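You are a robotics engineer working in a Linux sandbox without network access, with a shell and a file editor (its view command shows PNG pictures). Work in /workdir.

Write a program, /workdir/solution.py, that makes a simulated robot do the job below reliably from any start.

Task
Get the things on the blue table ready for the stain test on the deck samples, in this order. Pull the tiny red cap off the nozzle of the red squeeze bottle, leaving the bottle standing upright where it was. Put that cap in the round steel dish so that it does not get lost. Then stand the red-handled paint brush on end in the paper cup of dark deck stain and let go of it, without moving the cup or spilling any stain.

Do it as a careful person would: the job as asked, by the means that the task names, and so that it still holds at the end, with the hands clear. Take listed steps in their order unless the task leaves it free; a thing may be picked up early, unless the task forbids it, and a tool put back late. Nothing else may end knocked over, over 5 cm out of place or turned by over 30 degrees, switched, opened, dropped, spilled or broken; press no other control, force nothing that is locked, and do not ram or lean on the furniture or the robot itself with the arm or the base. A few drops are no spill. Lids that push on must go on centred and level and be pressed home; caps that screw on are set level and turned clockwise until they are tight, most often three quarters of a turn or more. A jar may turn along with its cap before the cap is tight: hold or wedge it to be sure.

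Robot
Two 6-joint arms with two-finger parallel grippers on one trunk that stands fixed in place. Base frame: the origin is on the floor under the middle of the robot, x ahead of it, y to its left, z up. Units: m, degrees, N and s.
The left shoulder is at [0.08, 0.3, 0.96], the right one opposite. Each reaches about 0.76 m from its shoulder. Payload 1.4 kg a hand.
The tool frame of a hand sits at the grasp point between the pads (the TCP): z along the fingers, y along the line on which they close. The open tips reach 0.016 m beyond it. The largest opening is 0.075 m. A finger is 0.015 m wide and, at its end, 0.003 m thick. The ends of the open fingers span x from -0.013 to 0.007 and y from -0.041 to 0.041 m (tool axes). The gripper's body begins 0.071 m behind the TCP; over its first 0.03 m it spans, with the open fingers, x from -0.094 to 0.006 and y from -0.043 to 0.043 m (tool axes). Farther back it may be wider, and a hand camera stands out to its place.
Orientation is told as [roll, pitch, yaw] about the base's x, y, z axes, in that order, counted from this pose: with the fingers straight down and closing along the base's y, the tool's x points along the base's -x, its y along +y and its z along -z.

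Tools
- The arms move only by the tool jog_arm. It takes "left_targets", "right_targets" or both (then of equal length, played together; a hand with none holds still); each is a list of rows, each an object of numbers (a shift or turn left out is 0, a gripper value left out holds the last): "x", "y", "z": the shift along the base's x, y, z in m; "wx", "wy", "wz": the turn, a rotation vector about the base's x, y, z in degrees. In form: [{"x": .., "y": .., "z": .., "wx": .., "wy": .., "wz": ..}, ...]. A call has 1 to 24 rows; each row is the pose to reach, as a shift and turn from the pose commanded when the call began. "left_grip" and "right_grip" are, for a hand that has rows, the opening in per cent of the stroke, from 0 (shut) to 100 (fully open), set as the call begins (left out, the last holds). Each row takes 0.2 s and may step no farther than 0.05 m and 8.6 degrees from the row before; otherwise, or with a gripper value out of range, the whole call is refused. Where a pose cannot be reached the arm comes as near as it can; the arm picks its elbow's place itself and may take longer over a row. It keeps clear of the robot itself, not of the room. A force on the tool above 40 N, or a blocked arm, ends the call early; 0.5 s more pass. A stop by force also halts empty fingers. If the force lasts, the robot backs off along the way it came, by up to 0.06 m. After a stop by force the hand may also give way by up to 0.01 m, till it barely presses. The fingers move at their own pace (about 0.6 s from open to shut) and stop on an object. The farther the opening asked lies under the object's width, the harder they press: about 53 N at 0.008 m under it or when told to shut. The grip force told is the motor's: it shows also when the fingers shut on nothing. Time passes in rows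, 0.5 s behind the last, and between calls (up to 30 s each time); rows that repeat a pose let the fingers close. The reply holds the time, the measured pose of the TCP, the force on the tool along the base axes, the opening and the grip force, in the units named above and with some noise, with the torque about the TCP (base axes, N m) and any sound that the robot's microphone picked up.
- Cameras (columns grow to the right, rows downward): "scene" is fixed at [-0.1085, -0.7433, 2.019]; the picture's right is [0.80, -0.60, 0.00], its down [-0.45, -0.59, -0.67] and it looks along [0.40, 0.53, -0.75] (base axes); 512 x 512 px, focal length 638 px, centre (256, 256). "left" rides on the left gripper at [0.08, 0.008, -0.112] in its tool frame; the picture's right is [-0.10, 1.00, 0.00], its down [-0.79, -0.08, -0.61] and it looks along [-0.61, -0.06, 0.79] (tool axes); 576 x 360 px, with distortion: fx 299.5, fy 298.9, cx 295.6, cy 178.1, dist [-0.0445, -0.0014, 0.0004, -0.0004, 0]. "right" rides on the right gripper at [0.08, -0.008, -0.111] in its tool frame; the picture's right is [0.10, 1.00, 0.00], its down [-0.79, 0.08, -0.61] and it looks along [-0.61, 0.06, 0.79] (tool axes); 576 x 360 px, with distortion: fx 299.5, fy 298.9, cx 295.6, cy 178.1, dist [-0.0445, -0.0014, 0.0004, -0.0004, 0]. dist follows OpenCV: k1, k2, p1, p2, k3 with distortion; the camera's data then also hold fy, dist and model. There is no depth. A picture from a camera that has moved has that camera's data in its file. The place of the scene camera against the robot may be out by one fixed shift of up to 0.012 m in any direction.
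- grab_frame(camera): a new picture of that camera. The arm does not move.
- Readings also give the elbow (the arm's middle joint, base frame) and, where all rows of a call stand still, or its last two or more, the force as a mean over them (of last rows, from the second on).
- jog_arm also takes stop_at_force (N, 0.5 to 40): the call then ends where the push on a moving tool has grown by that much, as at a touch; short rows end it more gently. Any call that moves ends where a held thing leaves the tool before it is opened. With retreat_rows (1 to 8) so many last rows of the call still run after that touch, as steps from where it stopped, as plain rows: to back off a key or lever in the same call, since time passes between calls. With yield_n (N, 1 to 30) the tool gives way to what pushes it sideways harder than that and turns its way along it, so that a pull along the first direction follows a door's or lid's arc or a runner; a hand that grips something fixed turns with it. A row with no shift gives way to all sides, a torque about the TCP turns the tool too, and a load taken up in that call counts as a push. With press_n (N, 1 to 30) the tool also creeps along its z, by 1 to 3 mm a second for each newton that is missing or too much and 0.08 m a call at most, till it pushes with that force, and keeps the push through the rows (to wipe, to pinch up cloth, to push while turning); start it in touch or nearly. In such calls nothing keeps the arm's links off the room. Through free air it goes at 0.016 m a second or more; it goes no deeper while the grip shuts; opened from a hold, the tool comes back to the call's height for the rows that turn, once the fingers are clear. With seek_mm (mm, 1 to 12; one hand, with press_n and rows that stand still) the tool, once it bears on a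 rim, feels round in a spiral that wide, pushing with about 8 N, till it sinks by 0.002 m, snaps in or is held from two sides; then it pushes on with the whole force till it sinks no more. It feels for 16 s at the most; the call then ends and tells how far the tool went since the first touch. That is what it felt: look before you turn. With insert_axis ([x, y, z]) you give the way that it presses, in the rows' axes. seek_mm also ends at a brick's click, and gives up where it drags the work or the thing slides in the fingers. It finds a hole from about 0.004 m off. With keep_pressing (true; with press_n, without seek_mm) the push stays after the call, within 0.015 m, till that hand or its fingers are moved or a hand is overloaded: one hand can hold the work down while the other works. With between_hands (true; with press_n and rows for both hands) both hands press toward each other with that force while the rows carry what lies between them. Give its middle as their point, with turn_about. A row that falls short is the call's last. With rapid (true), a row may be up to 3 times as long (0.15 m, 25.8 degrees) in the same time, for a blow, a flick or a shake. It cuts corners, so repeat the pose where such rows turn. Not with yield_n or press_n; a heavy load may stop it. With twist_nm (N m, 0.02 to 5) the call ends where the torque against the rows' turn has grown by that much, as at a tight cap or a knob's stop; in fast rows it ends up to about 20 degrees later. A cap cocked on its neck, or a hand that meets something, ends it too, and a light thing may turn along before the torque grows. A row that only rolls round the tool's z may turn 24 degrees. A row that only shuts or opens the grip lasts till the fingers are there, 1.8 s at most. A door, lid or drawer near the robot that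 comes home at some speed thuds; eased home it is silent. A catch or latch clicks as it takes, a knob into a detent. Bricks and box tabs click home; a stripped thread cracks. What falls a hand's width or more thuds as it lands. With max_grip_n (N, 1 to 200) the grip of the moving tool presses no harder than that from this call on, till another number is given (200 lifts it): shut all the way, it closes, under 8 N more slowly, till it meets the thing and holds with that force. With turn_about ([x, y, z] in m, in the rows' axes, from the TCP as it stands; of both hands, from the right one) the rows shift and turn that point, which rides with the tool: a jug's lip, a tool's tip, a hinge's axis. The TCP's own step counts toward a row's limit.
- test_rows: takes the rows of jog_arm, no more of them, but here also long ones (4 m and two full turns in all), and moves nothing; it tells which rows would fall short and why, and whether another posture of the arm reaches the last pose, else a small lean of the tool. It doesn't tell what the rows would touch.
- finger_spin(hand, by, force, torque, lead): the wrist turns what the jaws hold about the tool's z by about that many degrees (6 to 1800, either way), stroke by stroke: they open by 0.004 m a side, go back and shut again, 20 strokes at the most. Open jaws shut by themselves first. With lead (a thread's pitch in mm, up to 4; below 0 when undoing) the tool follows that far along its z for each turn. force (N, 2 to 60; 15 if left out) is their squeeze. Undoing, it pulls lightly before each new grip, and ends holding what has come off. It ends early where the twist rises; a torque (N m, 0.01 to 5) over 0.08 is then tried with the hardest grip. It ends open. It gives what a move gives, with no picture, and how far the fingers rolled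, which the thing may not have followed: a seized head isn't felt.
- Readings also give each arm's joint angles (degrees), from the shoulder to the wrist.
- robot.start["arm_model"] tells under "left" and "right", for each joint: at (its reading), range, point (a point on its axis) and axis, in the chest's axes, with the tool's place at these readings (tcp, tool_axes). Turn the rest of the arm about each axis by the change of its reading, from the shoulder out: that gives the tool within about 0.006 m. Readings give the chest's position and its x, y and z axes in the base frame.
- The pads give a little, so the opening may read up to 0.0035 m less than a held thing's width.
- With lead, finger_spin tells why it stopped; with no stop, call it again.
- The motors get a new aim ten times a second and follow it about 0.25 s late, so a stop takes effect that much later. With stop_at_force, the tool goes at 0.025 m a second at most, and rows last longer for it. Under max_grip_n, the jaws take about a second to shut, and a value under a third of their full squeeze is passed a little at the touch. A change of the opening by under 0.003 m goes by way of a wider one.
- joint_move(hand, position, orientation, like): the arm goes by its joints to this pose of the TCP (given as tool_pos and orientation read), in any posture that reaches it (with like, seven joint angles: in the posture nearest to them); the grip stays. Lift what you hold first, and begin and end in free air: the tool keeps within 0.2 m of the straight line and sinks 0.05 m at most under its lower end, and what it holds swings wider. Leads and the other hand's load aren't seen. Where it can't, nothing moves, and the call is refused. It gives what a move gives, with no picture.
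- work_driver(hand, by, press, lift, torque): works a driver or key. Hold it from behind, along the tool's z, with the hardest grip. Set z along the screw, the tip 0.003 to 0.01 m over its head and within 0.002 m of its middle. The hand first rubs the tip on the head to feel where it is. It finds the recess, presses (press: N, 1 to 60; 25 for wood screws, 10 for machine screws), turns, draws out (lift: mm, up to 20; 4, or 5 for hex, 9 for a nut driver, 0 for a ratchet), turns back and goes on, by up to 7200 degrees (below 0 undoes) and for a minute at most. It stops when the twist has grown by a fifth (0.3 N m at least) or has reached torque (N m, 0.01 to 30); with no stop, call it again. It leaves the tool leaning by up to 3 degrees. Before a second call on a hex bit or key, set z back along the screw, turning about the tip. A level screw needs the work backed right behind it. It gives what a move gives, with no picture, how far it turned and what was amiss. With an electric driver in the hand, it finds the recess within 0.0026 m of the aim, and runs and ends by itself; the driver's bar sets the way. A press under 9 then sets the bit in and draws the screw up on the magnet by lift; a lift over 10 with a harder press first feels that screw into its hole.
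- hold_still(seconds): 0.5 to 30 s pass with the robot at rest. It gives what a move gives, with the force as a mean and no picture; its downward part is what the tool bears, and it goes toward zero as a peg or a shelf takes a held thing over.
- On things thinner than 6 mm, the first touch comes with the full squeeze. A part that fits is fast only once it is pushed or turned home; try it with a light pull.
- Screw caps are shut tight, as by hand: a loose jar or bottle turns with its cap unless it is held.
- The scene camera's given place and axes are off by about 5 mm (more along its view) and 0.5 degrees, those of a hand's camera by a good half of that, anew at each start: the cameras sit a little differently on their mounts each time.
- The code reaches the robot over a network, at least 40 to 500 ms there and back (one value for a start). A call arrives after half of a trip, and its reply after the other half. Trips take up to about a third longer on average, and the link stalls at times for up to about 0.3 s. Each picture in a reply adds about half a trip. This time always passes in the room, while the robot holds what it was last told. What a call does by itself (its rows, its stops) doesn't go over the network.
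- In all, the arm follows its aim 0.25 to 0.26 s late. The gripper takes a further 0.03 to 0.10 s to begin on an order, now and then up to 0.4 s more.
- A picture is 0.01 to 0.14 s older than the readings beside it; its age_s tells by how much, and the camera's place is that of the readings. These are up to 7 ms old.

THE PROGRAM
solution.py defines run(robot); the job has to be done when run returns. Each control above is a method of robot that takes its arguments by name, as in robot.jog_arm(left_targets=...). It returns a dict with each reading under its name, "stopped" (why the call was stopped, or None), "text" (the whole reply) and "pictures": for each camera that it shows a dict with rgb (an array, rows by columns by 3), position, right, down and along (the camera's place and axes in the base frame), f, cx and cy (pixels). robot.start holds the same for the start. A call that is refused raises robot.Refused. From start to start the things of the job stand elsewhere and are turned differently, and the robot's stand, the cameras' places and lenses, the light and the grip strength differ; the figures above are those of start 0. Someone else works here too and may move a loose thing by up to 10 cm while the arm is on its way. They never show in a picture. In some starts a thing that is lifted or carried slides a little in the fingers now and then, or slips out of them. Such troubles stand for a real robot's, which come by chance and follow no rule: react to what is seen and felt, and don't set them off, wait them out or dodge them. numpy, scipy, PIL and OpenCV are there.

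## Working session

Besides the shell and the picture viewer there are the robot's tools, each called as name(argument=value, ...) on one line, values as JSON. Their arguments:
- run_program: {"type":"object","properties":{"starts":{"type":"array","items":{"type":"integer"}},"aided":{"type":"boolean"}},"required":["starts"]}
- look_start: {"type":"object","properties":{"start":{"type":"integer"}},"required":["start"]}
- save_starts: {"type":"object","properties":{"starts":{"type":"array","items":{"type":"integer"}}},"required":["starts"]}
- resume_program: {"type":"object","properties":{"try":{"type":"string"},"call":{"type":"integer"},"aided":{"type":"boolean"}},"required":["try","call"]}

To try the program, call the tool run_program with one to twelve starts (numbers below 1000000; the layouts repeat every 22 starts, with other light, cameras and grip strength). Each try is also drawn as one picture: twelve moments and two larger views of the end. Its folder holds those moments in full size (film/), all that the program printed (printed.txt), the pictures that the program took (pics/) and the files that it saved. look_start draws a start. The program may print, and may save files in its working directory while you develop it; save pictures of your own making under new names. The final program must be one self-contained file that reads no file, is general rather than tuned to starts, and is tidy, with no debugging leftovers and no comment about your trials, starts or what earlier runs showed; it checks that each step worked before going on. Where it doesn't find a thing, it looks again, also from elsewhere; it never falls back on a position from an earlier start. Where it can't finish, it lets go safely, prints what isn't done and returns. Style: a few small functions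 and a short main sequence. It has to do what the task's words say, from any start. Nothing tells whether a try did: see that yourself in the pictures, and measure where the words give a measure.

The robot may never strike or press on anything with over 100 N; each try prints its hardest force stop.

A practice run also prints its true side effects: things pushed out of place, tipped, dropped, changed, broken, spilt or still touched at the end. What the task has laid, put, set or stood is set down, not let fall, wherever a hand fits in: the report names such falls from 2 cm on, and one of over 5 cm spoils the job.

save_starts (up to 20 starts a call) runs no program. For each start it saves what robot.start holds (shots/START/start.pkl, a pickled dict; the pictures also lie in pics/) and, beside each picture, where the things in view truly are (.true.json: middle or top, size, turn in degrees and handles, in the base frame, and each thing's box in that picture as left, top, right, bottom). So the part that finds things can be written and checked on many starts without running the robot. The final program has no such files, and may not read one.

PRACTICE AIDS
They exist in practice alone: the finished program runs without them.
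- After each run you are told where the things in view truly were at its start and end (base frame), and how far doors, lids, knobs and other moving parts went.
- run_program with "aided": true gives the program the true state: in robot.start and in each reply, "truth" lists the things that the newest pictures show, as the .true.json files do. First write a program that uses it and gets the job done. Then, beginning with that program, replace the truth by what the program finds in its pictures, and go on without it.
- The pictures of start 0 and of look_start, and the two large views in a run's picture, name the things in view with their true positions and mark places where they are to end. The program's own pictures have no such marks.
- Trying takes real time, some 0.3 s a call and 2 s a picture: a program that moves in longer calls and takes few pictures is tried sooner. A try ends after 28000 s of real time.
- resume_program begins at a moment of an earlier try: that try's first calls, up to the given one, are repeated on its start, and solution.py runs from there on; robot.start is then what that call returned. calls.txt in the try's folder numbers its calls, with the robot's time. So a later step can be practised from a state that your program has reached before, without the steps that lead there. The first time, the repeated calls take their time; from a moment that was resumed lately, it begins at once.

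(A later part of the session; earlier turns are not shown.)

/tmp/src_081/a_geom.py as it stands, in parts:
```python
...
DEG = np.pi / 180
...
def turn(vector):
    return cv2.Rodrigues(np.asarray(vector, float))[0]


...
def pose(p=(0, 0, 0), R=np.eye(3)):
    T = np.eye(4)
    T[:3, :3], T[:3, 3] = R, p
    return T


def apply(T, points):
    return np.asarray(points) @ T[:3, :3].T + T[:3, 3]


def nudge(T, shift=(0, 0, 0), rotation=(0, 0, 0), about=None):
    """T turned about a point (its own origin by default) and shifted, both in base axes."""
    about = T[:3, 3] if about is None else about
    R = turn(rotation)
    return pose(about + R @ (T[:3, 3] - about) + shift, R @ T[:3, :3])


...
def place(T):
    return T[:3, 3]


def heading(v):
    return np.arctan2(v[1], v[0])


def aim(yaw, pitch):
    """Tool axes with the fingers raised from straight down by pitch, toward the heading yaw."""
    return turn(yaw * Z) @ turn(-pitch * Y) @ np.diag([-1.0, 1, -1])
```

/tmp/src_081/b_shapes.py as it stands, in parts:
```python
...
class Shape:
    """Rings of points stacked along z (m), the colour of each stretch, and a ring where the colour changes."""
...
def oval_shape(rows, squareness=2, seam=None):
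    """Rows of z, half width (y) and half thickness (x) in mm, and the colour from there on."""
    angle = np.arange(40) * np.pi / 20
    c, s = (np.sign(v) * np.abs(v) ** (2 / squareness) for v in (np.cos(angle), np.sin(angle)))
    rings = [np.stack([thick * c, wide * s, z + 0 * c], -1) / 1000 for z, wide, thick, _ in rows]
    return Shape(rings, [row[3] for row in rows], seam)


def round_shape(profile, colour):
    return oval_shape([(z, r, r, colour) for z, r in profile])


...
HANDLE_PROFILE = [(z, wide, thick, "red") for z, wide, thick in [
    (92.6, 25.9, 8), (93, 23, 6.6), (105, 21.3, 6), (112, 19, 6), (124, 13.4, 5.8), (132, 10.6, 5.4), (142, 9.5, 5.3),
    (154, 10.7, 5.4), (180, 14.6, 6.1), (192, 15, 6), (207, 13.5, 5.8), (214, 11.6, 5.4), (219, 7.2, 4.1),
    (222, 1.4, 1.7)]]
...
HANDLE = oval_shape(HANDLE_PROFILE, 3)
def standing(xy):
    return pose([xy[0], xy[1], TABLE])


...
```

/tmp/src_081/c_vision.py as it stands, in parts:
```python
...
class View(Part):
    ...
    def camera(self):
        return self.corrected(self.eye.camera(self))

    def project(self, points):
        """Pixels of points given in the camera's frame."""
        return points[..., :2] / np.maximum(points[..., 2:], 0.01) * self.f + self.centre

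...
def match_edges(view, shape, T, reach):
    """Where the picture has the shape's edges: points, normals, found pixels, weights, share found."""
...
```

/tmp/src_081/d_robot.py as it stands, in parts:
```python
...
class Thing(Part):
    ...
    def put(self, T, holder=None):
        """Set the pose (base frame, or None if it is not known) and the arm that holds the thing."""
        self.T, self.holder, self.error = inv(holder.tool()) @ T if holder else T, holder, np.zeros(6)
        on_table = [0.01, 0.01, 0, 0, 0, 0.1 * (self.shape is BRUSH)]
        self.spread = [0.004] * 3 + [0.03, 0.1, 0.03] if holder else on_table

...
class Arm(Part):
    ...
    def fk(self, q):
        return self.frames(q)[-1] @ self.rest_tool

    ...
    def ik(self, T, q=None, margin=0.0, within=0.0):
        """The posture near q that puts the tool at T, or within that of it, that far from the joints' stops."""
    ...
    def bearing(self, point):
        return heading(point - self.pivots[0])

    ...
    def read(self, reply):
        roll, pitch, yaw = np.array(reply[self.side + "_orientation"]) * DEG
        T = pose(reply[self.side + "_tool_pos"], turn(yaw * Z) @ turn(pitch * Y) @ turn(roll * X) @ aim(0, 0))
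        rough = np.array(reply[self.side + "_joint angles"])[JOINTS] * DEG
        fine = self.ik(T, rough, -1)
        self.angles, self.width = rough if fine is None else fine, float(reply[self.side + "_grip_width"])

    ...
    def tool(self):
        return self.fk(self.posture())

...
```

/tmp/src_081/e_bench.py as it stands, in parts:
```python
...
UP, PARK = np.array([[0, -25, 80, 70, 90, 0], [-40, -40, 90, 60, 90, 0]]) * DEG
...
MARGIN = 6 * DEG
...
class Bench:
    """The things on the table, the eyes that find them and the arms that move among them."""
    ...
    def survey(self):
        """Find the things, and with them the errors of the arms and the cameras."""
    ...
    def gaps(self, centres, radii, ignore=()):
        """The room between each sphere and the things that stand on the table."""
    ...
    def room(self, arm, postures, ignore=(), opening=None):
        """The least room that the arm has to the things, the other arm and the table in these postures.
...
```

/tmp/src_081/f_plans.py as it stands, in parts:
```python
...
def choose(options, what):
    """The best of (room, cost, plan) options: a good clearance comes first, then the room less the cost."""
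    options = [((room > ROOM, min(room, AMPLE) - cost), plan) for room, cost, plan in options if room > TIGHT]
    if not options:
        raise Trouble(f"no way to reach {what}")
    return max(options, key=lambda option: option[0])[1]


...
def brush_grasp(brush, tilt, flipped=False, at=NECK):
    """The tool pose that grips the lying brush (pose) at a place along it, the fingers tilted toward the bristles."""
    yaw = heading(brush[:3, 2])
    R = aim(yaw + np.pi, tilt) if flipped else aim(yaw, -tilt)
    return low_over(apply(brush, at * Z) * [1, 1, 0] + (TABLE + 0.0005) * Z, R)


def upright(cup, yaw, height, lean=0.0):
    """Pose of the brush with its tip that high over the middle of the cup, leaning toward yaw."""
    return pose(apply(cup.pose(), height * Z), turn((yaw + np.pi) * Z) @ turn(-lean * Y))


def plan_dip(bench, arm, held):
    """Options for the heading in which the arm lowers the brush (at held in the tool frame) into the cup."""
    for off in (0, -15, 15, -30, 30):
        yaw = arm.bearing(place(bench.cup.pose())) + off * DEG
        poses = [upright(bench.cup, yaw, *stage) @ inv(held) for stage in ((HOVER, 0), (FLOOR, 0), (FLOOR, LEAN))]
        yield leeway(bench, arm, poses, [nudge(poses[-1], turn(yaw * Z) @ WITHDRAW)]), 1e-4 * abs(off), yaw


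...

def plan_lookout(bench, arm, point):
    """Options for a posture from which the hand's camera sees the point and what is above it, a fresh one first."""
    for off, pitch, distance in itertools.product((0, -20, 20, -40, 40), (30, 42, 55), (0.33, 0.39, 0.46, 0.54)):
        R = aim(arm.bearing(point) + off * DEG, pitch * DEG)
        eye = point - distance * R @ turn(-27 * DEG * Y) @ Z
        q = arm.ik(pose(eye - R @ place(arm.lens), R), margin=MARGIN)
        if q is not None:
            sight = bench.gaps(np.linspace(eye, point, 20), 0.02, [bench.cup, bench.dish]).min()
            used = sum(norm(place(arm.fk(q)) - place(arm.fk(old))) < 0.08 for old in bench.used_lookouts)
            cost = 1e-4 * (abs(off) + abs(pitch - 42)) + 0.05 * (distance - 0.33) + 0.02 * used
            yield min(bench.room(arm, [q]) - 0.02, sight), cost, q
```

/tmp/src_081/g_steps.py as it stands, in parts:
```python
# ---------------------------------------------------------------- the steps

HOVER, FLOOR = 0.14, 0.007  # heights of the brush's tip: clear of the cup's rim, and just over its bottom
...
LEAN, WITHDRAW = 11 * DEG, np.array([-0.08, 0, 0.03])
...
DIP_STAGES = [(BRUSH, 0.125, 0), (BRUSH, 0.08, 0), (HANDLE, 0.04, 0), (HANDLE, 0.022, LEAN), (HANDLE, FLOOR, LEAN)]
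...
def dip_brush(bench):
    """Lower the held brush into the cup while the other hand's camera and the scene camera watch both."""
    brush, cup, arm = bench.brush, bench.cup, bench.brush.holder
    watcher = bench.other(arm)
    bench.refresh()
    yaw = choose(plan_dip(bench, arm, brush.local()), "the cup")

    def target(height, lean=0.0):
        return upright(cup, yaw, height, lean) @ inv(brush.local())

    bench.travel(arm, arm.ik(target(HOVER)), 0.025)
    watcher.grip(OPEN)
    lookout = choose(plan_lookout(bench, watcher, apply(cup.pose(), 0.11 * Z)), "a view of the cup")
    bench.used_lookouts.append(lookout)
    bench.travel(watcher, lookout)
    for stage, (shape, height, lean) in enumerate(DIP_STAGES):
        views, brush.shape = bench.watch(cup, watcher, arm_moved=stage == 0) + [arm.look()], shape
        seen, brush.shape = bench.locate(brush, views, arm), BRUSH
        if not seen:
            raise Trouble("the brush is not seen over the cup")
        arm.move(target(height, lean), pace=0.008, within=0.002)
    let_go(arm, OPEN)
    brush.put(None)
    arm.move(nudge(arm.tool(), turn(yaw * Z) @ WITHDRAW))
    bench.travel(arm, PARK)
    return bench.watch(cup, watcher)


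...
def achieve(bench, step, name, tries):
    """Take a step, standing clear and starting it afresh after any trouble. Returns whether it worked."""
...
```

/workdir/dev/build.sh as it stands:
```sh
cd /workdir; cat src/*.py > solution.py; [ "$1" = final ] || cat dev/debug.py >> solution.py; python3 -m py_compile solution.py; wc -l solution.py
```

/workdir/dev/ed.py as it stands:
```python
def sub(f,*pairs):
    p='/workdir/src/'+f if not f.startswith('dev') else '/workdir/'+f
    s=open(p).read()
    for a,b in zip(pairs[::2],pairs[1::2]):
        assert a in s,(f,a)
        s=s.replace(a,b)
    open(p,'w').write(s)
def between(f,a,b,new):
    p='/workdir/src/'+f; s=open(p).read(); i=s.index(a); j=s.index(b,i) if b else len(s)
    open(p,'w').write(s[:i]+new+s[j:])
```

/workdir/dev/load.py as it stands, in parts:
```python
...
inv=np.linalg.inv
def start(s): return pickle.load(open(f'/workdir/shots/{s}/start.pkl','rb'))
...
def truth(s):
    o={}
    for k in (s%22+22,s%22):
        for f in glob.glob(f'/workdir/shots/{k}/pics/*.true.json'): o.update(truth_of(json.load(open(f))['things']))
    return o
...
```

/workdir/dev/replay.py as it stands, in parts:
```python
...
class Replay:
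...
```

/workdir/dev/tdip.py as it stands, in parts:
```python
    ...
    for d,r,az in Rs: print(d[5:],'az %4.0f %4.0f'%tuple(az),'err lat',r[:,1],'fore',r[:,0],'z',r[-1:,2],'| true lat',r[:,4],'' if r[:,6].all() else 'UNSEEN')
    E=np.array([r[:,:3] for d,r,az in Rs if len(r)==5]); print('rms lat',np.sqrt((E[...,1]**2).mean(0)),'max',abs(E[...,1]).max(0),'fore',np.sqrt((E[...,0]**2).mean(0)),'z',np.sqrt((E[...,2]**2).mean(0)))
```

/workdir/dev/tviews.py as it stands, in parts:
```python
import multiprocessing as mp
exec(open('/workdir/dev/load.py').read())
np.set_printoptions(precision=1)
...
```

```bash
cd /workdir; python3 - <<'E'
exec(open('dev/ed.py').read())
between('f_plans.py','def plan_lookout','# ---------------------------------------------------------------- the steps' if '# ---------------------------------------------------------------- the steps' in open('src/f_plans.py').read() else None,'''def plan_lookout(bench, arm, point, yaw):
    """Options for a posture from which the hand's camera sees the point, a fresh one and one along yaw first."""
    for off, pitch, distance in itertools.product(range(-20, 21, 10), (42, 55), (0.33, 0.39, 0.46, 0.54)):
        facing = arm.bearing(point) + off * DEG
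        R = aim(facing, pitch * DEG)
        eye = point - distance * R @ turn(-27 * DEG * Y) @ Z
        q = arm.ik(pose(eye - R @ place(arm.lens), R), margin=MARGIN)
        if q is not None:
            sight = bench.gaps(np.linspace(eye, point, 20), 0.02, [bench.cup, bench.dish]).min()
            used = sum(norm(place(arm.fk(q)) - place(arm.fk(old))) < 0.08 for old in bench.used_lookouts)
            cost = 0.015 * abs(facing - yaw) + 0.06 * abs(distance - 0.39) + 0.02 * used
            yield min(bench.room(arm, [q]) - 0.02, sight), cost, q


''')
sub('g_steps.py','apply(cup.pose(), 0.11 * Z)), "a view','apply(cup.pose(), 0.11 * Z), yaw), "a view')
E
diff -r src /tmp/src_081
cat > dev/tlook2.py <<'E'
exec(open('/workdir/dev/load.py').read())
class Rb:
    def __init__(s,k): s.start=start(k)
for k in range(22):
    if k==9: continue
    b=Bench(Rb(k)); tr=truth(k)
    for t in b.things: t.put(tr.get(t.name,standing((.63,-.225))))
    for a in b.arms: a.angles=PARK.copy()
    w,arm=b.arms; held=inv(brush_grasp(b.brush.pose(),7*DEG))@b.brush.pose(); yaw=choose(plan_dip(b,arm,held),'')
    hover=arm.ik(upright(b.cup,yaw,HOVER)@inv(held)); arm.angles=hover; arm.width=.024; b.brush.put(arm.tool()@held,arm); arm.load=b.brush
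    point=apply(b.cup.pose(),.11*Z); out=[]
    for n in range(3):
        arm.angles=hover; w.angles=PARK.copy()
        q=choose(plan_lookout(b,w,point,yaw),''); b.used_lookouts.append(q); w.angles=q
        cam=w.tool()@w.lens; rooms=[]
        Ts=[upright(b.cup,yaw,h,l)@inv(held) for _,h,l in DIP_STAGES]; Ts.append(nudge(Ts[-1],turn(yaw*Z)@WITHDRAW))
        for T in Ts:
            arm.angles=arm.ik(T); rooms.append(b.room(w,[q]))
        out.append('off %3.0f d %.2f p %2.0f room %.3f'%((heading(w.tool()[:3,2])-w.bearing(point))/DEG,norm(place(cam)-point),np.degrees(np.arccos(-w.tool()[2,2])),min(rooms)))
    print('%2d'%k,' | '.join(out))
E
python3 dev/tlook2.py
```

```text
diff -r src/f_plans.py /tmp/src_081/f_plans.py
150,154c150,153
< def plan_lookout(bench, arm, point, yaw):
<     """Options for a posture from which the hand's camera sees the point, a fresh one and one along yaw first."""
<     for off, pitch, distance in itertools.product(range(-20, 21, 10), (42, 55), (0.33, 0.39, 0.46, 0.54)):
<         facing = arm.bearing(point) + off * DEG
<         R = aim(facing, pitch * DEG)
---
> def plan_lookout(bench, arm, point):
>     """Options for a posture from which the hand's camera sees the point and what is above it, a fresh one first."""
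>     for off, pitch, distance in itertools.product((0, -20, 20, -40, 40), (30, 42, 55), (0.33, 0.39, 0.46, 0.54)):
>         R = aim(arm.bearing(point) + off * DEG, pitch * DEG)
160c159
<             cost = 0.015 * abs(facing - yaw) + 0.06 * abs(distance - 0.39) + 0.02 * used
---
>             cost = 1e-4 * (abs(off) + abs(pitch - 42)) + 0.05 * (distance - 0.33) + 0.02 * used
diff -r src/g_steps.py /tmp/src_081/g_steps.py
223c223
<     lookout = choose(plan_lookout(bench, watcher, apply(cup.pose(), 0.11 * Z), yaw), "a view of the cup")
---
>     lookout = choose(plan_lookout(bench, watcher, apply(cup.pose(), 0.11 * Z)), "a view of the cup")
 0 off  10 d 0.39 p 55 room 0.055 | off  20 d 0.46 p 55 room 0.048 | off -10 d 0.39 p 55 room 0.111
 1 off  20 d 0.39 p 55 room 0.052 | off  -0 d 0.39 p 42 room 0.084 | off  10 d 0.46 p 42 room 0.109
 2 off  20 d 0.39 p 55 room 0.022 | off  -0 d 0.39 p 55 room 0.096 | off  10 d 0.46 p 55 room 0.103
 3 off  20 d 0.39 p 55 room 0.058 | off  20 d 0.46 p 42 room 0.071 | off  -0 d 0.39 p 42 room 0.088
 4 off  10 d 0.39 p 55 room 0.054 | off  20 d 0.46 p 55 room 0.044 | off -10 d 0.39 p 55 room 0.119
 5 off  10 d 0.39 p 55 room 0.032 | off -10 d 0.39 p 55 room 0.100 | off  20 d 0.54 p 55 room 0.052
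 6 off  10 d 0.39 p 55 room 0.043 | off  20 d 0.46 p 55 room 0.034 | off -10 d 0.39 p 55 room 0.102
 7 off  20 d 0.39 p 55 room 0.020 | off  -0 d 0.39 p 55 room 0.095 | off  10 d 0.46 p 55 room 0.103
 8 off  10 d 0.39 p 55 room 0.050 | off  20 d 0.46 p 55 room 0.043 | off -10 d 0.39 p 55 room 0.116
10 off  20 d 0.39 p 55 room 0.040 | off  -0 d 0.39 p 42 room 0.076 | off  10 d 0.46 p 42 room 0.095
11 off  10 d 0.39 p 55 room 0.042 | off -10 d 0.39 p 55 room 0.098 | off  20 d 0.54 p 55 room 0.054
12 off  10 d 0.46 p 55 room 0.065 | off  20 d 0.54 p 55 room 0.039 | off -10 d 0.46 p 55 room 0.129
13 off  20 d 0.39 p 55 room 0.042 | off  -0 d 0.39 p 42 room 0.077 | off  10 d 0.46 p 42 room 0.098
14 off  10 d 0.46 p 55 room 0.056 | off  10 d 0.54 p 55 room 0.096 | off -10 d 0.46 p 55 room 0.129
15 off  20 d 0.39 p 55 room 0.022 | off  -0 d 0.39 p 55 room 0.096 | off  10 d 0.46 p 55 room 0.104
16 off  20 d 0.39 p 55 room 0.035 | off  -0 d 0.39 p 55 room 0.106 | off  10 d 0.46 p 42 room 0.090
17 off  20 d 0.39 p 55 room 0.029 | off  -0 d 0.39 p 55 room 0.101 | off  10 d 0.46 p 42 room 0.083
18 off  10 d 0.39 p 55 room 0.053 | off  20 d 0.46 p 55 room 0.045 | off -10 d 0.39 p 55 room 0.097
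19 off  20 d 0.39 p 55 room 0.020 | off  -0 d 0.39 p 55 room 0.094 | off  10 d 0.46 p 55 room 0.102
20 off  20 d 0.39 p 55 room 0.052 | off  20 d 0.46 p 42 room 0.064 | off  -0 d 0.39 p 42 room 0.084
21 off  20 d 0.39 p 42 room 0.046 | off  20 d 0.46 p 55 room 0.129 | off  -0 d 0.39 p 42 room 0.103
```

```bash
cd /workdir; python3 - <<'E'
exec(open('dev/ed.py').read())
sub('f_plans.py','bench.room(arm, [q]) - 0.02, sight','bench.room(arm, [q]) - 0.025, sight')
E
python3 dev/tlook2.py | cut -c1-36; sh dev/build.sh; cat dev/hook_dip.py >> solution.py; tail -30 solution.py
```

```text
 0 off  10 d 0.39 p 55 room 0.055 | 
 1 off  20 d 0.39 p 55 room 0.052 | 
 2 off  10 d 0.39 p 55 room 0.060 | 
 3 off  20 d 0.39 p 55 room 0.058 | 
 4 off  10 d 0.39 p 55 room 0.054 | 
 5 off  10 d 0.39 p 55 room 0.032 | 
 6 off  10 d 0.39 p 55 room 0.043 | 
 7 off  10 d 0.39 p 55 room 0.059 | 
 8 off  10 d 0.39 p 55 room 0.050 | 
10 off  20 d 0.39 p 55 room 0.040 | 
11 off  10 d 0.39 p 55 room 0.042 | 
12 off  10 d 0.46 p 55 room 0.065 | 
13 off  20 d 0.39 p 55 room 0.042 | 
14 off  10 d 0.46 p 55 room 0.056 | 
15 off  20 d 0.39 p 55 room 0.022 | 
16 off  20 d 0.39 p 55 room 0.035 | 
17 off  20 d 0.39 p 55 room 0.029 | 
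18 off  10 d 0.39 p 55 room 0.053 | 
19 off  10 d 0.39 p 55 room 0.059 | 
20 off  20 d 0.39 p 55 room 0.052 | 
21 off  20 d 0.39 p 42 room 0.046 | 
1317 solution.py
_con = cap_on_nozzle
def cap_on_nozzle(b, v):
    r = _con(b, v); _p(_R.n, "cap_on_nozzle", r); return r
def red_specks(v, h):
    r = _rs(v, h); _p(_R.n, "specks", [(a.round(4).tolist(), round(float(b), 2)) for a, b in r]); return r
_nh, _relax, _settle = nozzle_height, Arm.relax, Arm.settle
def nozzle_height(b, a):
    r = _nh(b, a); _p(_R.n, "nozzle_height", round(r * 1000, 1), "z", round(place(a.tool())[2] * 1000, 1)); return r
def relax(s):
    d = difference(s.command, s.fk(s.angles)); T = s.tool(); _relax(s)
    _p(_R.n, _who(), "relax lead", (d[0] * 1000).round(1), (d[1] / DEG).round(1), "moved", (difference(s.tool(), T)[0] * 1000).round(1))
def settle(s, T, *a, **k):
    n = _R.n; _settle(s, T, *a, **k)
    if k: _p(_R.n, _who(), s.side, "calls", _R.n - n, "miss", ((place(s.tool()) - place(T)) * 1000).round(1))
Arm.relax, Arm.settle = relax, settle
def _trouble(s, *a):
    _init(s, *a); _p(_R.n, "TROUBLE", _who(), *a); print("at call", _R.n, end=": ")
Arm.move, Arm.grip, Trouble.__init__ = move, grip, _trouble
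def run(robot):
    global _R
    _R = _Proxy(robot)
    try: _run(_R)
    except Exception: traceback.print_exc(file=sys.stdout, limit=-4)
    finally:
        if type(robot).__name__ != "Replay": pickle.dump(_LOG, open("log.pkl", "wb"))

def _run(robot):
    bench = Bench(robot)
    bench.survey()
    print(achieve(bench, stand_brush, "stand", 4))
```

run_program(starts=[186,169,171,188,165,187,154,161,146,184,189,147], aided=true)

```text
start 186: the program ran to its end; ended at 110 s after 88 calls; force stops 0; side effects: none; picture: runs/085_start186/film.png
truly, at the start (base frame, m): red squeeze bottle middle [0.704, 0.296, 1.006], turned -103.0 degrees; nozzle cap middle [0.704, 0.296, 1.119], turned -103.0 degrees; steel parts dish middle [0.525, 0.231, 0.921], turned 172.0 degrees; paint brush middle [0.377, -0.138, 0.908], turned 105.0 degrees; stain cup top [0.578, -0.197, 0.905], turned -7.0 degrees; cup of deck stain middle [0.578, -0.197, 0.956], turned -7.0 degrees
truly, at the end (base frame, m): red squeeze bottle middle [0.704, 0.296, 1.006], turned -103.0 degrees; nozzle cap middle [0.704, 0.296, 1.119], turned -103.0 degrees; steel parts dish middle [0.525, 0.231, 0.921], turned 172.0 degrees; paint brush middle [0.608, -0.194, 1.009], turned -173.0 degrees; stain cup top [0.578, -0.198, 0.905], turned -7.0 degrees; cup of deck stain middle [0.578, -0.198, 0.956], turned -7.0 degrees
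at call 28: Could not yet stand: the brush has been moved.
True

start 169: the program ran to its end; ended at 141 s after 92 calls; force stops 0; side effects: none; picture: runs/085_start169/film.png
truly, at the start (base frame, m): red squeeze bottle middle [0.673, 0.089, 1.006], turned 10.0 degrees; nozzle cap middle [0.673, 0.089, 1.119], turned 10.0 degrees; steel parts dish middle [0.388, 0.155, 0.921], turned -145.0 degrees; paint brush middle [0.393, -0.118, 0.908], turned 70.0 degrees
truly, at the end (base frame, m): red squeeze bottle middle [0.673, 0.089, 1.006], turned 10.0 degrees; nozzle cap middle [0.673, 0.089, 1.119], turned 10.0 degrees; steel parts dish middle [0.388, 0.155, 0.921], turned -145.0 degrees; paint brush middle [0.66, -0.222, 1.009], turned -174.0 degrees; stain cup top [0.63, -0.225, 0.905], turned 18.0 degrees; cup of deck stain middle [0.63, -0.225, 0.956], turned 18.0 degrees
True

start 171: the program ran to its end; ended at 107 s after 78 calls; force stops 0; side effects: none; picture: runs/085_start171/film.png
truly, at the start (base frame, m): red squeeze bottle middle [0.659, 0.153, 1.006], turned 84.0 degrees; nozzle cap middle [0.659, 0.153, 1.119], turned 84.0 degrees; steel parts dish middle [0.484, 0.243, 0.921], turned 171.0 degrees; paint brush middle [0.363, -0.18, 0.908], turned 73.0 degrees; cup of deck stain middle [0.598, -0.227, 0.956], turned -161.0 degrees
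truly, at the end (base frame, m): red squeeze bottle middle [0.659, 0.153, 1.006], turned 84.0 degrees; nozzle cap middle [0.659, 0.153, 1.119], turned 84.0 degrees; steel parts dish middle [0.484, 0.243, 0.921], turned 171.0 degrees; paint brush middle [0.628, -0.224, 1.009], turned -173.0 degrees; stain cup top [0.598, -0.228, 0.905], turned -161.0 degrees; cup of deck stain middle [0.598, -0.228, 0.956], turned -161.0 degrees
truly, parts that move: stain remover spray trigger turns from 0 (shut) to 20 (open) degrees: -0 at the start, -0 to -0 on the way, -0 at the end
True

start 188: the program ran to its end; ended at 106 s after 73 calls; force stops 0; side effects: none; picture: runs/085_start188/film.png
truly, at the start (base frame, m): red squeeze bottle middle [0.654, 0.133, 1.006], turned -92.0 degrees; steel parts dish middle [0.455, 0.199, 0.921], turned -87.0 degrees; paint brush middle [0.43, -0.055, 0.908], turned 110.0 degrees; cup of deck stain middle [0.686, -0.322, 0.956], turned -122.0 degrees
truly, at the end (base frame, m): red squeeze bottle middle [0.654, 0.133, 1.006], turned -92.0 degrees; steel parts dish middle [0.455, 0.199, 0.921], turned -87.0 degrees; paint brush middle [0.715, -0.323, 1.01], turned 179.0 degrees; stain cup top [0.686, -0.322, 0.905], turned -122.0 degrees; cup of deck stain middle [0.686, -0.322, 0.956], turned -122.0 degrees
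truly, parts that move: stain remover spray trigger turns from 0 (shut) to 20 (open) degrees: -0 at the start, -0 to -0 on the way, -0 at the end
True

start 165: the program ran to its end; ended at 176 s after 116 calls; force stops 0; side effects: none; picture: runs/085_start165/film.png
truly, at the start (base frame, m): red squeeze bottle middle [0.801, 0.212, 1.006], turned -88.0 degrees; nozzle cap middle [0.801, 0.212, 1.119], turned -88.0 degrees; steel parts dish middle [0.42, 0.071, 0.921], turned -146.0 degrees; paint brush middle [0.508, -0.166, 0.908], turned -144.0 degrees; stain cup top [0.697, -0.241, 0.905], turned -149.0 degrees; cup of deck stain middle [0.697, -0.241, 0.956], turned -149.0 degrees
truly, at the end (base frame, m): red squeeze bottle middle [0.801, 0.212, 1.006], turned -88.0 degrees; nozzle cap middle [0.801, 0.212, 1.119], turned -88.0 degrees; steel parts dish middle [0.42, 0.071, 0.921], turned -146.0 degrees; paint brush middle [0.726, -0.236, 1.01], turned -170.0 degrees; stain cup top [0.697, -0.241, 0.905], turned -149.0 degrees; cup of deck stain middle [0.697, -0.241, 0.956], turned -149.0 degrees; red can cap middle [0.858, 0.112, 1.082], turned -165.0 degrees
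truly, parts that move: stain remover spray trigger turns from 0 (shut) to 20 (open) degrees: -0 at the start, -0 to -0 on the way, -0 at the end
at call 53: Could not yet stand: the brush has been moved.
True

start 187: the program ran to its end; ended at 145 s after 110 calls; force stops 0; side effects: none; picture: runs/085_start187/film.png
truly, at the start (base frame, m): red squeeze bottle middle [0.801, 0.212, 1.006], turned -88.0 degrees; steel parts dish middle [0.42, 0.071, 0.921], turned -146.0 degrees; paint brush middle [0.508, -0.166, 0.908], turned -144.0 degrees; cup of deck stain middle [0.697, -0.241, 0.956], turned -149.0 degrees
truly, at the end (base frame, m): red squeeze bottle middle [0.801, 0.212, 1.006], turned -88.0 degrees; steel parts dish middle [0.42, 0.071, 0.921], turned -146.0 degrees; paint brush middle [0.726, -0.239, 1.01], turned -177.0 degrees; stain cup top [0.697, -0.241, 0.905], turned -149.0 degrees; cup of deck stain middle [0.697, -0.241, 0.956], turned -149.0 degrees; red can cap middle [0.858, 0.112, 1.082], turned -165.0 degrees
truly, parts that move: stain remover spray trigger turns from 0 (shut) to 20 (open) degrees: -0 at the start, -0 to -0 on the way, -0 at the end
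at call 52: Could not yet stand: the brush has been moved.
True

start 154: the program ran to its end; ended at 104 s after 77 calls; force stops 0; side effects: none; picture: runs/085_start154/film.png
truly, at the start (base frame, m): red squeeze bottle middle [0.727, 0.015, 1.006], turned -180.0 degrees; nozzle cap middle [0.727, 0.015, 1.119], turned -180.0 degrees; steel parts dish middle [0.454, 0.183, 0.921], turned 121.0 degrees; paint brush middle [0.442, -0.085, 0.908], turned -28.0 degrees; stain cup top [0.634, -0.24, 0.905], turned 45.0 degrees
truly, at the end (base frame, m): red squeeze bottle middle [0.727, 0.015, 1.006], turned -180.0 degrees; nozzle cap middle [0.727, 0.015, 1.119], turned -180.0 degrees; steel parts dish middle [0.454, 0.183, 0.921], turned 121.0 degrees; paint brush middle [0.664, -0.238, 1.009], turned -176.0 degrees; stain cup top [0.634, -0.24, 0.905], turned 45.0 degrees; cup of deck stain middle [0.634, -0.24, 0.956], turned 45.0 degrees
truly, parts that move: stain remover spray trigger turns from 0 (shut) to 20 (open) degrees: -0 at the start, -0 to -0 on the way, -0 at the end
True

start 161: the program ran to its end; ended at 109 s after 78 calls; force stops 0; side effects: none; picture: runs/085_start161/film.png
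truly, at the start (base frame, m): red squeeze bottle middle [0.698, 0.028, 1.006], turned 141.0 degrees; nozzle cap middle [0.698, 0.028, 1.119], turned 141.0 degrees; steel parts dish middle [0.392, 0.229, 0.921], turned 80.0 degrees; paint brush middle [0.468, -0.124, 0.908], turned -33.0 degrees; cup of deck stain middle [0.565, -0.3, 0.956], turned 87.0 degrees
truly, at the end (base frame, m): red squeeze bottle middle [0.698, 0.028, 1.006], turned 141.0 degrees; nozzle cap middle [0.698, 0.028, 1.119], turned 141.0 degrees; steel parts dish middle [0.392, 0.229, 0.921], turned 80.0 degrees; paint brush middle [0.596, -0.303, 1.009], turned 178.0 degrees; stain cup top [0.566, -0.302, 0.905], turned 88.0 degrees; cup of deck stain middle [0.566, -0.302, 0.956], turned 88.0 degrees
truly, parts that move: stain remover spray trigger turns from 0 (shut) to 20 (open) degrees: -0 at the start, -0 to -0 on the way, -0 at the end
True

start 146: the program ran to its end; ended at 161 s after 102 calls; force stops 0; side effects: none; picture: runs/085_start146/film.png
truly, at the start (base frame, m): red squeeze bottle middle [0.652, -0.12, 1.006], turned 26.0 degrees; nozzle cap middle [0.652, -0.12, 1.119], turned 26.0 degrees; steel parts dish middle [0.417, 0.129, 0.921], turned -141.0 degrees; paint brush middle [0.512, -0.285, 0.908], turned 24.0 degrees; cup of deck stain middle [0.582, -0.429, 0.956], turned -145.0 degrees
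truly, at the end (base frame, m): red squeeze bottle middle [0.652, -0.12, 1.006], turned 26.0 degrees; nozzle cap middle [0.652, -0.12, 1.119], turned 26.0 degrees; steel parts dish middle [0.417, 0.129, 0.921], turned -141.0 degrees; paint brush middle [0.611, -0.434, 1.01], turned 170.0 degrees; stain cup top [0.582, -0.429, 0.905], turned -145.0 degrees; cup of deck stain middle [0.582, -0.429, 0.956], turned -145.0 degrees
truly, parts that move: stain remover spray trigger turns from 0 (shut) to 20 (open) degrees: -0 at the start, -0 to -0 on the way, -0 at the end
at call 52: Could not yet stand: the brush has been moved.
True

start 184: the program ran to its end; ended at 145 s after 93 calls; force stops 0; side effects: none; picture: runs/085_start184/film.png
truly, at the start (base frame, m): red squeeze bottle middle [0.679, 0.071, 1.006], turned -134.0 degrees; nozzle cap middle [0.679, 0.071, 1.119], turned -134.0 degrees; steel parts dish middle [0.433, 0.167, 0.921], turned -10.0 degrees; paint brush middle [0.494, -0.077, 0.908], turned -151.0 degrees; cup of deck stain middle [0.56, -0.338, 0.956], turned 126.0 degrees
truly, at the end (base frame, m): red squeeze bottle middle [0.679, 0.071, 1.006], turned -134.0 degrees; nozzle cap middle [0.679, 0.071, 1.119], turned -134.0 degrees; steel parts dish middle [0.433, 0.167, 0.921], turned -10.0 degrees; paint brush middle [0.589, -0.341, 1.01], turned 175.0 degrees; stain cup top [0.56, -0.338, 0.905], turned 126.0 degrees; cup of deck stain middle [0.56, -0.338, 0.956], turned 126.0 degrees
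True

start 189: the program ran to its end; ended at 134 s after 83 calls; force stops 0; side effects: none; picture: runs/085_start189/film.png
truly, at the start (base frame, m): red squeeze bottle middle [0.649, 0.181, 1.006], turned 60.0 degrees; nozzle cap middle [0.649, 0.181, 1.119], turned 60.0 degrees; steel parts dish middle [0.469, 0.203, 0.921], turned 161.0 degrees; paint brush middle [0.351, -0.191, 0.908], turned -85.0 degrees; stain cup top [0.505, -0.269, 0.905], turned 36.0 degrees; cup of deck stain middle [0.505, -0.269, 0.956], turned 36.0 degrees
truly, at the end (base frame, m): red squeeze bottle middle [0.649, 0.181, 1.006], turned 60.0 degrees; nozzle cap middle [0.649, 0.181, 1.119], turned 60.0 degrees; steel parts dish middle [0.469, 0.203, 0.921], turned 161.0 degrees; paint brush middle [0.535, -0.268, 1.009], turned -179.0 degrees; stain cup top [0.505, -0.269, 0.905], turned 36.0 degrees; cup of deck stain middle [0.505, -0.269, 0.956], turned 36.0 degrees
at call 28: Could not yet stand: the brush has been moved.
True

start 147: the program ran to its end; ended at 189 s after 135 calls; force stops 0; side effects: none; picture: runs/085_start147/film.png
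truly, at the start (base frame, m): red squeeze bottle middle [0.673, 0.089, 1.006], turned 10.0 degrees; nozzle cap middle [0.673, 0.089, 1.119], turned 10.0 degrees; steel parts dish middle [0.388, 0.155, 0.921], turned -145.0 degrees; paint brush middle [0.393, -0.118, 0.908], turned 70.0 degrees
truly, at the end (base frame, m): red squeeze bottle middle [0.673, 0.089, 1.006], turned 10.0 degrees; nozzle cap middle [0.673, 0.089, 1.119], turned 10.0 degrees; steel parts dish middle [0.388, 0.155, 0.921], turned -145.0 degrees; paint brush middle [0.66, -0.222, 1.009], turned -174.0 degrees; stain cup top [0.63, -0.225, 0.905], turned 18.0 degrees; cup of deck stain middle [0.63, -0.225, 0.956], turned 18.0 degrees
at call 59: Could not yet stand: the brush slipped out of the fingers.
True
```

```bash
cd /workdir; sh dev/build.sh final; md5sum solution.py; awk 'length>120' solution.py; time python3 dev/tdip.py 'runs/085_*' 2>&1 | tail -16; echo; python3 dev/tdip.py 'runs/083_*' 2>&1 | tail -1
```

```text
1254 solution.py
bf1b92f4e370f6709f779cb5649cab17  solution.py
085_start146 az  -50  136 err lat [-0.5  1.8  1.6  0.8 -2.1] fore [-2.4 -2.7 -4.6 -2.3  1.6] z [4.1] | true lat [ 1.  -3.4 -0.3  1.7 -0.2] 
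085_start147 az  -27  152 err lat [ 0.2 -0.1  0.3  2.1  0.5] fore [ 0.1  1.5 -0.4 -0.5  2.4] z [5.2] | true lat [ 4.5 -0.6 -1.  -2.6  0.5] 
085_start154 az  -36  127 err lat [-3.  -0.9 -3.5 -3.1 -1.5] fore [-1.4  0.6 -1.8  1.9 -0.5] z [5.] | true lat [3.2 1.3 3.2 2.9 1.4] 
085_start161 az  -34  125 err lat [-1.4 -1.9 -4.  -3.2 -4.6] fore [0.5 4.3 2.2 5.5 7.3] z [4.6] | true lat [ 6.  -0.   2.7  4.7  2.8] 
085_start165 az  -32 -161 err lat [-1.2  0.4  0.9  1.4  1.7] fore [ 0.  -0.3  1.6  2.6  2.8] z [5.1] | true lat [ 5.5 -1.6 -2.6 -0.6  0.9] 
085_start169 az  -27  123 err lat [-0.7  0.  -0.7 -0.4 -1.8] fore [-0.6  0.3 -0.4 -0.7  0.6] z [3.3] | true lat [-11.3   1.2   2.2   3.3   2.1] 
085_start171 az  -28  136 err lat [-1.6 -2.1 -2.7 -2.9 -5.4] fore [1.7 0.2 1.9 0.8 0.3] z [4.5] | true lat [ 4.1  0.9 -2.1  4.   4.9] 
085_start184 az  -47  122 err lat [-2.5 -1.2  0.4 -0.7 -3.5] fore [ 0.4 -0.6  0.6  2.4  3.8] z [3.] | true lat [-7.6  2.7  0.9  3.8  2.9] 
085_start186 az  -27  121 err lat [-5.2 -3.9 -5.7 -4.9 -2.2] fore [1.1 1.5 2.7 2.  0.8] z [4.3] | true lat [13.7  4.2  1.7  5.7  3. ] 
085_start187 az  -32   91 err lat [ 0.7 -1.5 -1.1 -1.1 -0.3] fore [-1.8  2.5  2.1  2.1  2.5] z [4.] | true lat [-12.7  -0.7   1.1   5.3   0.4] 
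085_start188 az  -37   42 err lat [-2.1 -0.  -0.4 -1.2 -0.6] fore [-1.4 -1.   0.4  1.8  0.4] z [2.3] | true lat [-9.6  1.   0.   0.9  2.1] 
085_start189 az  -36 -117 err lat [-3.6 -1.2 -1.2 -1.  -1.6] fore [-1.7 -0.7  0.8 -0.9 -1.4] z [4.4] | true lat [-1.2  1.1  2.1  3.   3.6] 
rms lat [2.4 1.6 2.5 2.3 2.6] max [5.2 3.9 5.7 4.9 5.4] fore [1.3 1.8 2.  2.3 2.8] z [4.2 4.4 5.  3.8 4.2]

rms lat [2.  2.2 2.8 2.5 2.9] max [6.  4.2 7.7 6.1 5. ] fore [1.6 1.9 1.9 2.  2.7] z [4.3 4.4 5.8 4.4 4.8]
real	2m11.460s
user	3m49.517s
sys	0m3.735s
```

```bash
cd /workdir; mkdir -p /tmp/v; python3 - <<'E'
exec(open('dev/ed.py').read())
sub('dev/tdip.py',"print('rms lat',","print('mean',E.mean((0,1)),'rms lat',")
E
cat > /tmp/v/c1.py <<'E'
CUP = round_shape([(0, 30.0), (107.5, 42.8), (108.5, 44.7), (111.5, 44.7)], "warm")
E
cat > /tmp/v/c2.py <<'E'
CUP = round_shape([(0, 30.5), (106.5, 43.3), (107.5, 45.2), (110.5, 45.2)], "warm")
E
cat > /tmp/v/b1.py <<'E'
HEAD_PROFILE=[(z,w+.5,t+.5,c) for z,w,t,c in HEAD_PROFILE]; HANDLE_PROFILE=[(z,w+.5,t+.5,c) for z,w,t,c in HANDLE_PROFILE]
BRUSH = oval_shape(HEAD_PROFILE + HANDLE_PROFILE, 3, seam="red"); HANDLE = oval_shape(HANDLE_PROFILE, 3)
DIP_STAGES = [(BRUSH, 0.125, 0), (BRUSH, 0.08, 0), (HANDLE, 0.04, 0), (HANDLE, 0.022, LEAN), (HANDLE, FLOOR, LEAN)]
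E
cat > /tmp/v/b2.py <<'E'
BRUSH = oval_shape(HEAD_PROFILE + HANDLE_PROFILE, 2.2, seam="red"); HANDLE = oval_shape(HANDLE_PROFILE, 2.2)
DIP_STAGES = [(BRUSH, 0.125, 0), (BRUSH, 0.08, 0), (HANDLE, 0.04, 0), (HANDLE, 0.022, LEAN), (HANDLE, FLOOR, LEAN)]
E
cat > /tmp/v/b3.py <<'E'
BRUSH = oval_shape(HEAD_PROFILE + HANDLE_PROFILE, 5, seam="red"); HANDLE = oval_shape(HANDLE_PROFILE, 5)
DIP_STAGES = [(BRUSH, 0.125, 0), (BRUSH, 0.08, 0), (HANDLE, 0.04, 0), (HANDLE, 0.022, LEAN), (HANDLE, FLOOR, LEAN)]
E
echo > /tmp/v/n.py
for v in n c1 c2 b1 b2 b3; do echo -n "$v: "; python3 dev/tdip.py 'runs/083_*,runs/085_*' /tmp/v/$v.py 2>&1 | tail -1; done
```

```text
n: mean [ 0.2 -1.3  4.1] rms lat [2.2 1.9 2.6 2.4 2.8] max [6.  4.2 7.7 6.1 5.4] fore [1.4 1.8 2.  2.2 2.8] z [4.3 4.4 5.4 4.1 4.5]
c1: mean [ 0.4 -1.4  4.1] rms lat [2.4 2.  2.8 2.5 2.8] max [6.4 4.4 8.3 6.6 5.3] fore [1.4 1.8 2.1 2.4 2.9] z [4.  4.5 5.6 4.4 4.8]
c2: mean [ 0.5 -1.5  3.3] rms lat [2.3 2.  2.7 2.4 2.8] max [5.9 4.1 7.7 6.1 5.4] fore [1.3 1.7 1.7 2.1 2.8] z [3.3 3.4 4.5 3.2 3.6]
b1: mean [-0.5 -1.   3.7] rms lat [1.8 1.7 2.1 1.8 2.2] max [4.2 4.1 5.  3.5 3.9] fore [1.3 1.4 1.8 1.7 1.9] z [3.6 3.8 4.8 4.  3.9]
b2: mean [ 0.8 -1.6  4.4] rms lat [2.6 2.3 3.1 2.8 2.9] max [7.6 5.3 9.3 8.5 5.8] fore [1.6 2.3 2.2 3.1 3.5] z [4.4 4.7 5.7 4.7 4.9]
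b3: mean [-0.4 -1.   3.7] rms lat [1.6 1.5 2.1 1.9 2.4] max [4.1 3.5 5.3 4.1 4.1] fore [1.4 1.4 1.7 1.7 2. ] z [3.6 3.9 4.8 4.  4. ]
```

```bash
cd /workdir; cat > /tmp/v/base.py <<'E'
def variant(sh=3,sn=3,hw=0,ht=0,nw=0,nt=0):
    global BRUSH,HANDLE,DIP_STAGES
    head=[(z,w+hw,t+ht,c) for z,w,t,c in HEAD_PROFILE]+[(92.6,25.9+hw,8+ht,'red')]
    hand=[(z,w+nw,t+nt,c) for z,w,t,c in HANDLE_PROFILE[1:]]
    def rings(rows,sq):
        angle=np.arange(40)*np.pi/20; c,s=(np.sign(v)*np.abs(v)**(2/sq) for v in (np.cos(angle),np.sin(angle)))
        return [np.stack([t*c,w*s,z+0*c],-1)/1000 for z,w,t,_ in rows]
    BRUSH=Shape(rings(head,sh)+rings(hand,sn),[r[3] for r in head+hand],'red')
    HANDLE=Shape(rings(head[-1:],sh)+rings(hand,sn),[r[3] for r in head[-1:]+hand])
    DIP_STAGES=[(BRUSH,0.125,0),(BRUSH,0.08,0),(HANDLE,0.04,0),(HANDLE,0.022,LEAN),(HANDLE,FLOOR,LEAN)]
E
for v in sh=8 sn=8 hw=1 ht=1 nw=1 nt=1 sh=8,sn=8 sh=8,sn=8,nt=.5 sh=20,sn=20 ; do echo "variant($v)" > /tmp/v/x.py; echo -n "$v: "; python3 dev/tdip.py 'runs/083_*,runs/085_*' /tmp/v/base.py /tmp/v/x.py 2>&1 | tail -1; done
```

```text
sh=8: mean [ 0.3 -1.2  4.1] rms lat [2.  1.7 2.4 2.4 2.7] max [6.3 3.9 6.7 5.5 4.9] fore [1.3 1.5 1.7 2.1 2.6] z [4.1 4.2 5.3 4.2 4.6]
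sn=8: mean [-0.8 -0.7  3.4] rms lat [1.7 1.7 1.8 1.6 2. ] max [4.  4.7 4.6 3.8 3.5] fore [1.6 1.7 2.1 1.8 1.7] z [3.3 3.6 4.6 3.9 3.7]
hw=1: mean [ 0.4 -1.4  4. ] rms lat [2.1 1.7 2.6 2.4 2.8] max [4.9 4.  7.2 5.9 5. ] fore [1.  1.7 1.7 2.2 2.7] z [3.7 4.1 5.1 4.2 4.5]
ht=1: mean [ 0.5 -1.5  4.2] rms lat [2.2 2.1 2.7 2.4 2.9] max [5.4 4.9 7.5 5.8 5.2] fore [1.3 1.7 1.8 2.1 2.9] z [3.9 4.4 5.5 4.2 4.5]
nw=1: mean [-1.7 -0.4  3.4] rms lat [1.6 1.4 1.8 1.8 1.6] max [3.9 3.2 4.7 4.9 3.4] fore [1.9 1.7 3.  2.6 2.2] z [3.3 3.5 4.5 3.9 3.4]
nt=1: mean [ 0.6 -1.4  4. ] rms lat [2.  1.9 2.6 2.5 3.1] max [5.3 4.1 7.2 5.8 5.6] fore [1.2 1.8 1.9 2.4 3. ] z [3.9 4.3 5.3 4.  4.5]
sh=8,sn=8: mean [-0.6 -0.8  3.5] rms lat [1.6 1.5 2.1 1.7 2.3] max [3.8 3.6 4.9 3.6 3.8] fore [1.5 1.4 1.8 1.6 1.7] z [3.3 3.7 4.6 3.9 3.8]
sh=8,sn=8,nt=.5: mean [-0.5 -0.8  3.5] rms lat [1.5 1.5 1.9 1.7 2.3] max [3.6 3.3 4.7 3.4 3.8] fore [1.4 1.4 1.8 1.5 1.6] z [3.3 3.6 4.5 3.9 3.8]
sh=20,sn=20: mean [-1.  -0.3  3.4] rms lat [1.5 1.5 1.9 1.7 2.1] max [3.9 2.8 5.1 4.7 3.8] fore [1.5 1.5 2.3 1.8 1.8] z [3.2 3.6 4.5 3.9 3.8]
```

```bash
cd /workdir; cat dev/replay.py; cat > dev/tshare.py <<'E'
import multiprocessing as mp
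exec(open('/workdir/dev/load.py').read()); exec(open('/workdir/dev/replay.py').read()); exec(open('/tmp/v/base.py').read())
np.set_printoptions(precision=3,suppress=True)
VS=[dict(),dict(sh=5,sn=5),dict(sh=8,sn=8),dict(sh=20,sn=20),dict(nw=.5),dict(sh=5,sn=5,nw=.3)]
shapes=[]; B0,H0,D0=BRUSH,HANDLE,DIP_STAGES
for v in VS: variant(**v); shapes.append((BRUSH,HANDLE))
BRUSH,HANDLE,DIP_STAGES=B0,H0,D0
def one(d):
    R=Replay(d); out=[]; _fit=fit
    def f(views,things,parts,slack=12):
        if len(things)==1 and things[0].name=='brush' and len(views)>1:
            t=things[0]; sh=t.shape; before=[p.error for p in parts]; row=[]
            for B,H in shapes:
                t.shape=B if sh is BRUSH else H; s=_fit(views,things,parts,slack).ravel()
                m=[match_edges(v,t.shape,inv(v.camera())@t.pose(),3) for v in views[:2]]
                miss=[((v.project(apply(inv(v.camera())@t.pose(),a[0]))-a[2])*a[1]).sum(1) for v,a in zip(views,m)]
                row.append([s[0],s[1]]+[(np.clip(x,-2,2)*a[3]**2).sum()/max((a[3]**2).sum(),1e-6) for x,a in zip(miss,m)]+[(np.minimum(abs(miss[0]),2)*m[0][3]**2).sum()/max((m[0][3]**2).sum(),1e-6)])
                for p,e in zip(parts,before): p.error=e
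            t.shape=sh; out.append((bool(t.holder),row))
        return _fit(views,things,parts,slack)
    globals()['fit']=f; b=Bench(R); R.arms=b.arms; globals()['print']=lambda *a:0
    try: b.survey(); achieve(b,stand_brush,'',4)
    except Replay.End: pass
    del globals()['print']; globals()['fit']=_fit
    return out
with mp.Pool(2) as P: O=sum(P.map(one,sorted(glob.glob('runs/085_*')),1),[])
for held in (False,True):
    A=np.array([r for h,r in O if h==held and r[0][0]>.5]); print('held' if held else 'lying',len(A),'share hand, scene, mean miss hand, scene, abs miss hand')
    for v,m in zip(VS,A.mean(0)): print('  ',m,v)
E
time python3 dev/tshare.py 2>&1 | tail -20
```

```text
# exec after load.py: Replay(run) feeds a debug run's replies back
class Replay:
    class Refused(Exception): pass
    class End(BaseException): pass
    def __init__(s,d):
        s.log=pickle.load(open(d+'/log.pkl','rb')); s.n=0
        s.files=[f for f in sorted(glob.glob(d+'/pics/*.png')) if not os.path.basename(f).startswith('000')]
        s.start=s.log[0][2]
        for c,p in s.start['pictures'].items(): p['rgb']=cv2.imread(f'{d}/pics/000_{c}.png')[:,:,::-1]
        grabs=[r for n,k,r in s.log if n=='grab_frame']; assert len(grabs)==len(s.files),(len(grabs),len(s.files))
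        for r,f in zip(grabs,s.files):
            for c,p in r['pictures'].items(): assert c in f; p['file']=f
    def __getattr__(s,name):
        def call(**k):
            if name!='grab_frame':
                if s.n+1<len(s.log) and s.log[s.n+1][0]==name: s.n+=1
                while s.n+1<len(s.log) and s.log[s.n+1][0]==name and s.log[s.n][1].keys()!=k.keys(): s.n+=1
                return dict(next(r for n,kk,r in s.log[s.n::-1] if n!='grab_frame'),stopped=None) if s.log[s.n][0]!=name else s.log[s.n][2]
            s.n+=1
            while s.n<len(s.log) and s.log[s.n][0]!=name:
                for a in s.arms: a.read(s.log[s.n][2]) if a.side+'_targets' in s.log[s.n][1] else 0
                s.n+=1
            if s.n>=len(s.log) or k['camera']!=s.log[s.n][1]['camera']: raise s.End((s.n,k))
            r=s.log[s.n][2]
            for p in r['pictures'].values(): p['rgb']=cv2.imread(p['file'])[:,:,::-1]
            return r
        return call
lying 67 share hand, scene, mean miss hand, scene, abs miss hand
   [ 0.966  0.707 -0.165  0.095  0.383] {}
   [ 0.969  0.705 -0.076  0.314  0.325] {'sh': 5, 'sn': 5}
   [ 0.963  0.695 -0.006  0.447  0.344] {'sh': 8, 'sn': 8}
   [0.946 0.661 0.07  0.587 0.406] {'sh': 20, 'sn': 20}
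   [0.973 0.708 0.041 0.164 0.296] {'nw': 0.5}
   [0.975 0.705 0.044 0.351 0.293] {'sh': 5, 'sn': 5, 'nw': 0.3}
held 59 share hand, scene, mean miss hand, scene, abs miss hand
   [ 0.676  0.769 -0.237 -0.065  0.566] {}
   [0.676 0.796 0.039 0.223 0.545] {'sh': 5, 'sn': 5}
   [0.663 0.781 0.25  0.377 0.631] {'sh': 8, 'sn': 8}
   [0.617 0.745 0.451 0.526 0.777] {'sh': 20, 'sn': 20}
   [ 0.679  0.799 -0.121  0.067  0.545] {'nw': 0.5}
   [0.671 0.8   0.114 0.294 0.565] {'sh': 5, 'sn': 5, 'nw': 0.3}
real	3m25.231s
user	6m11.426s
sys	0m2.421s
```

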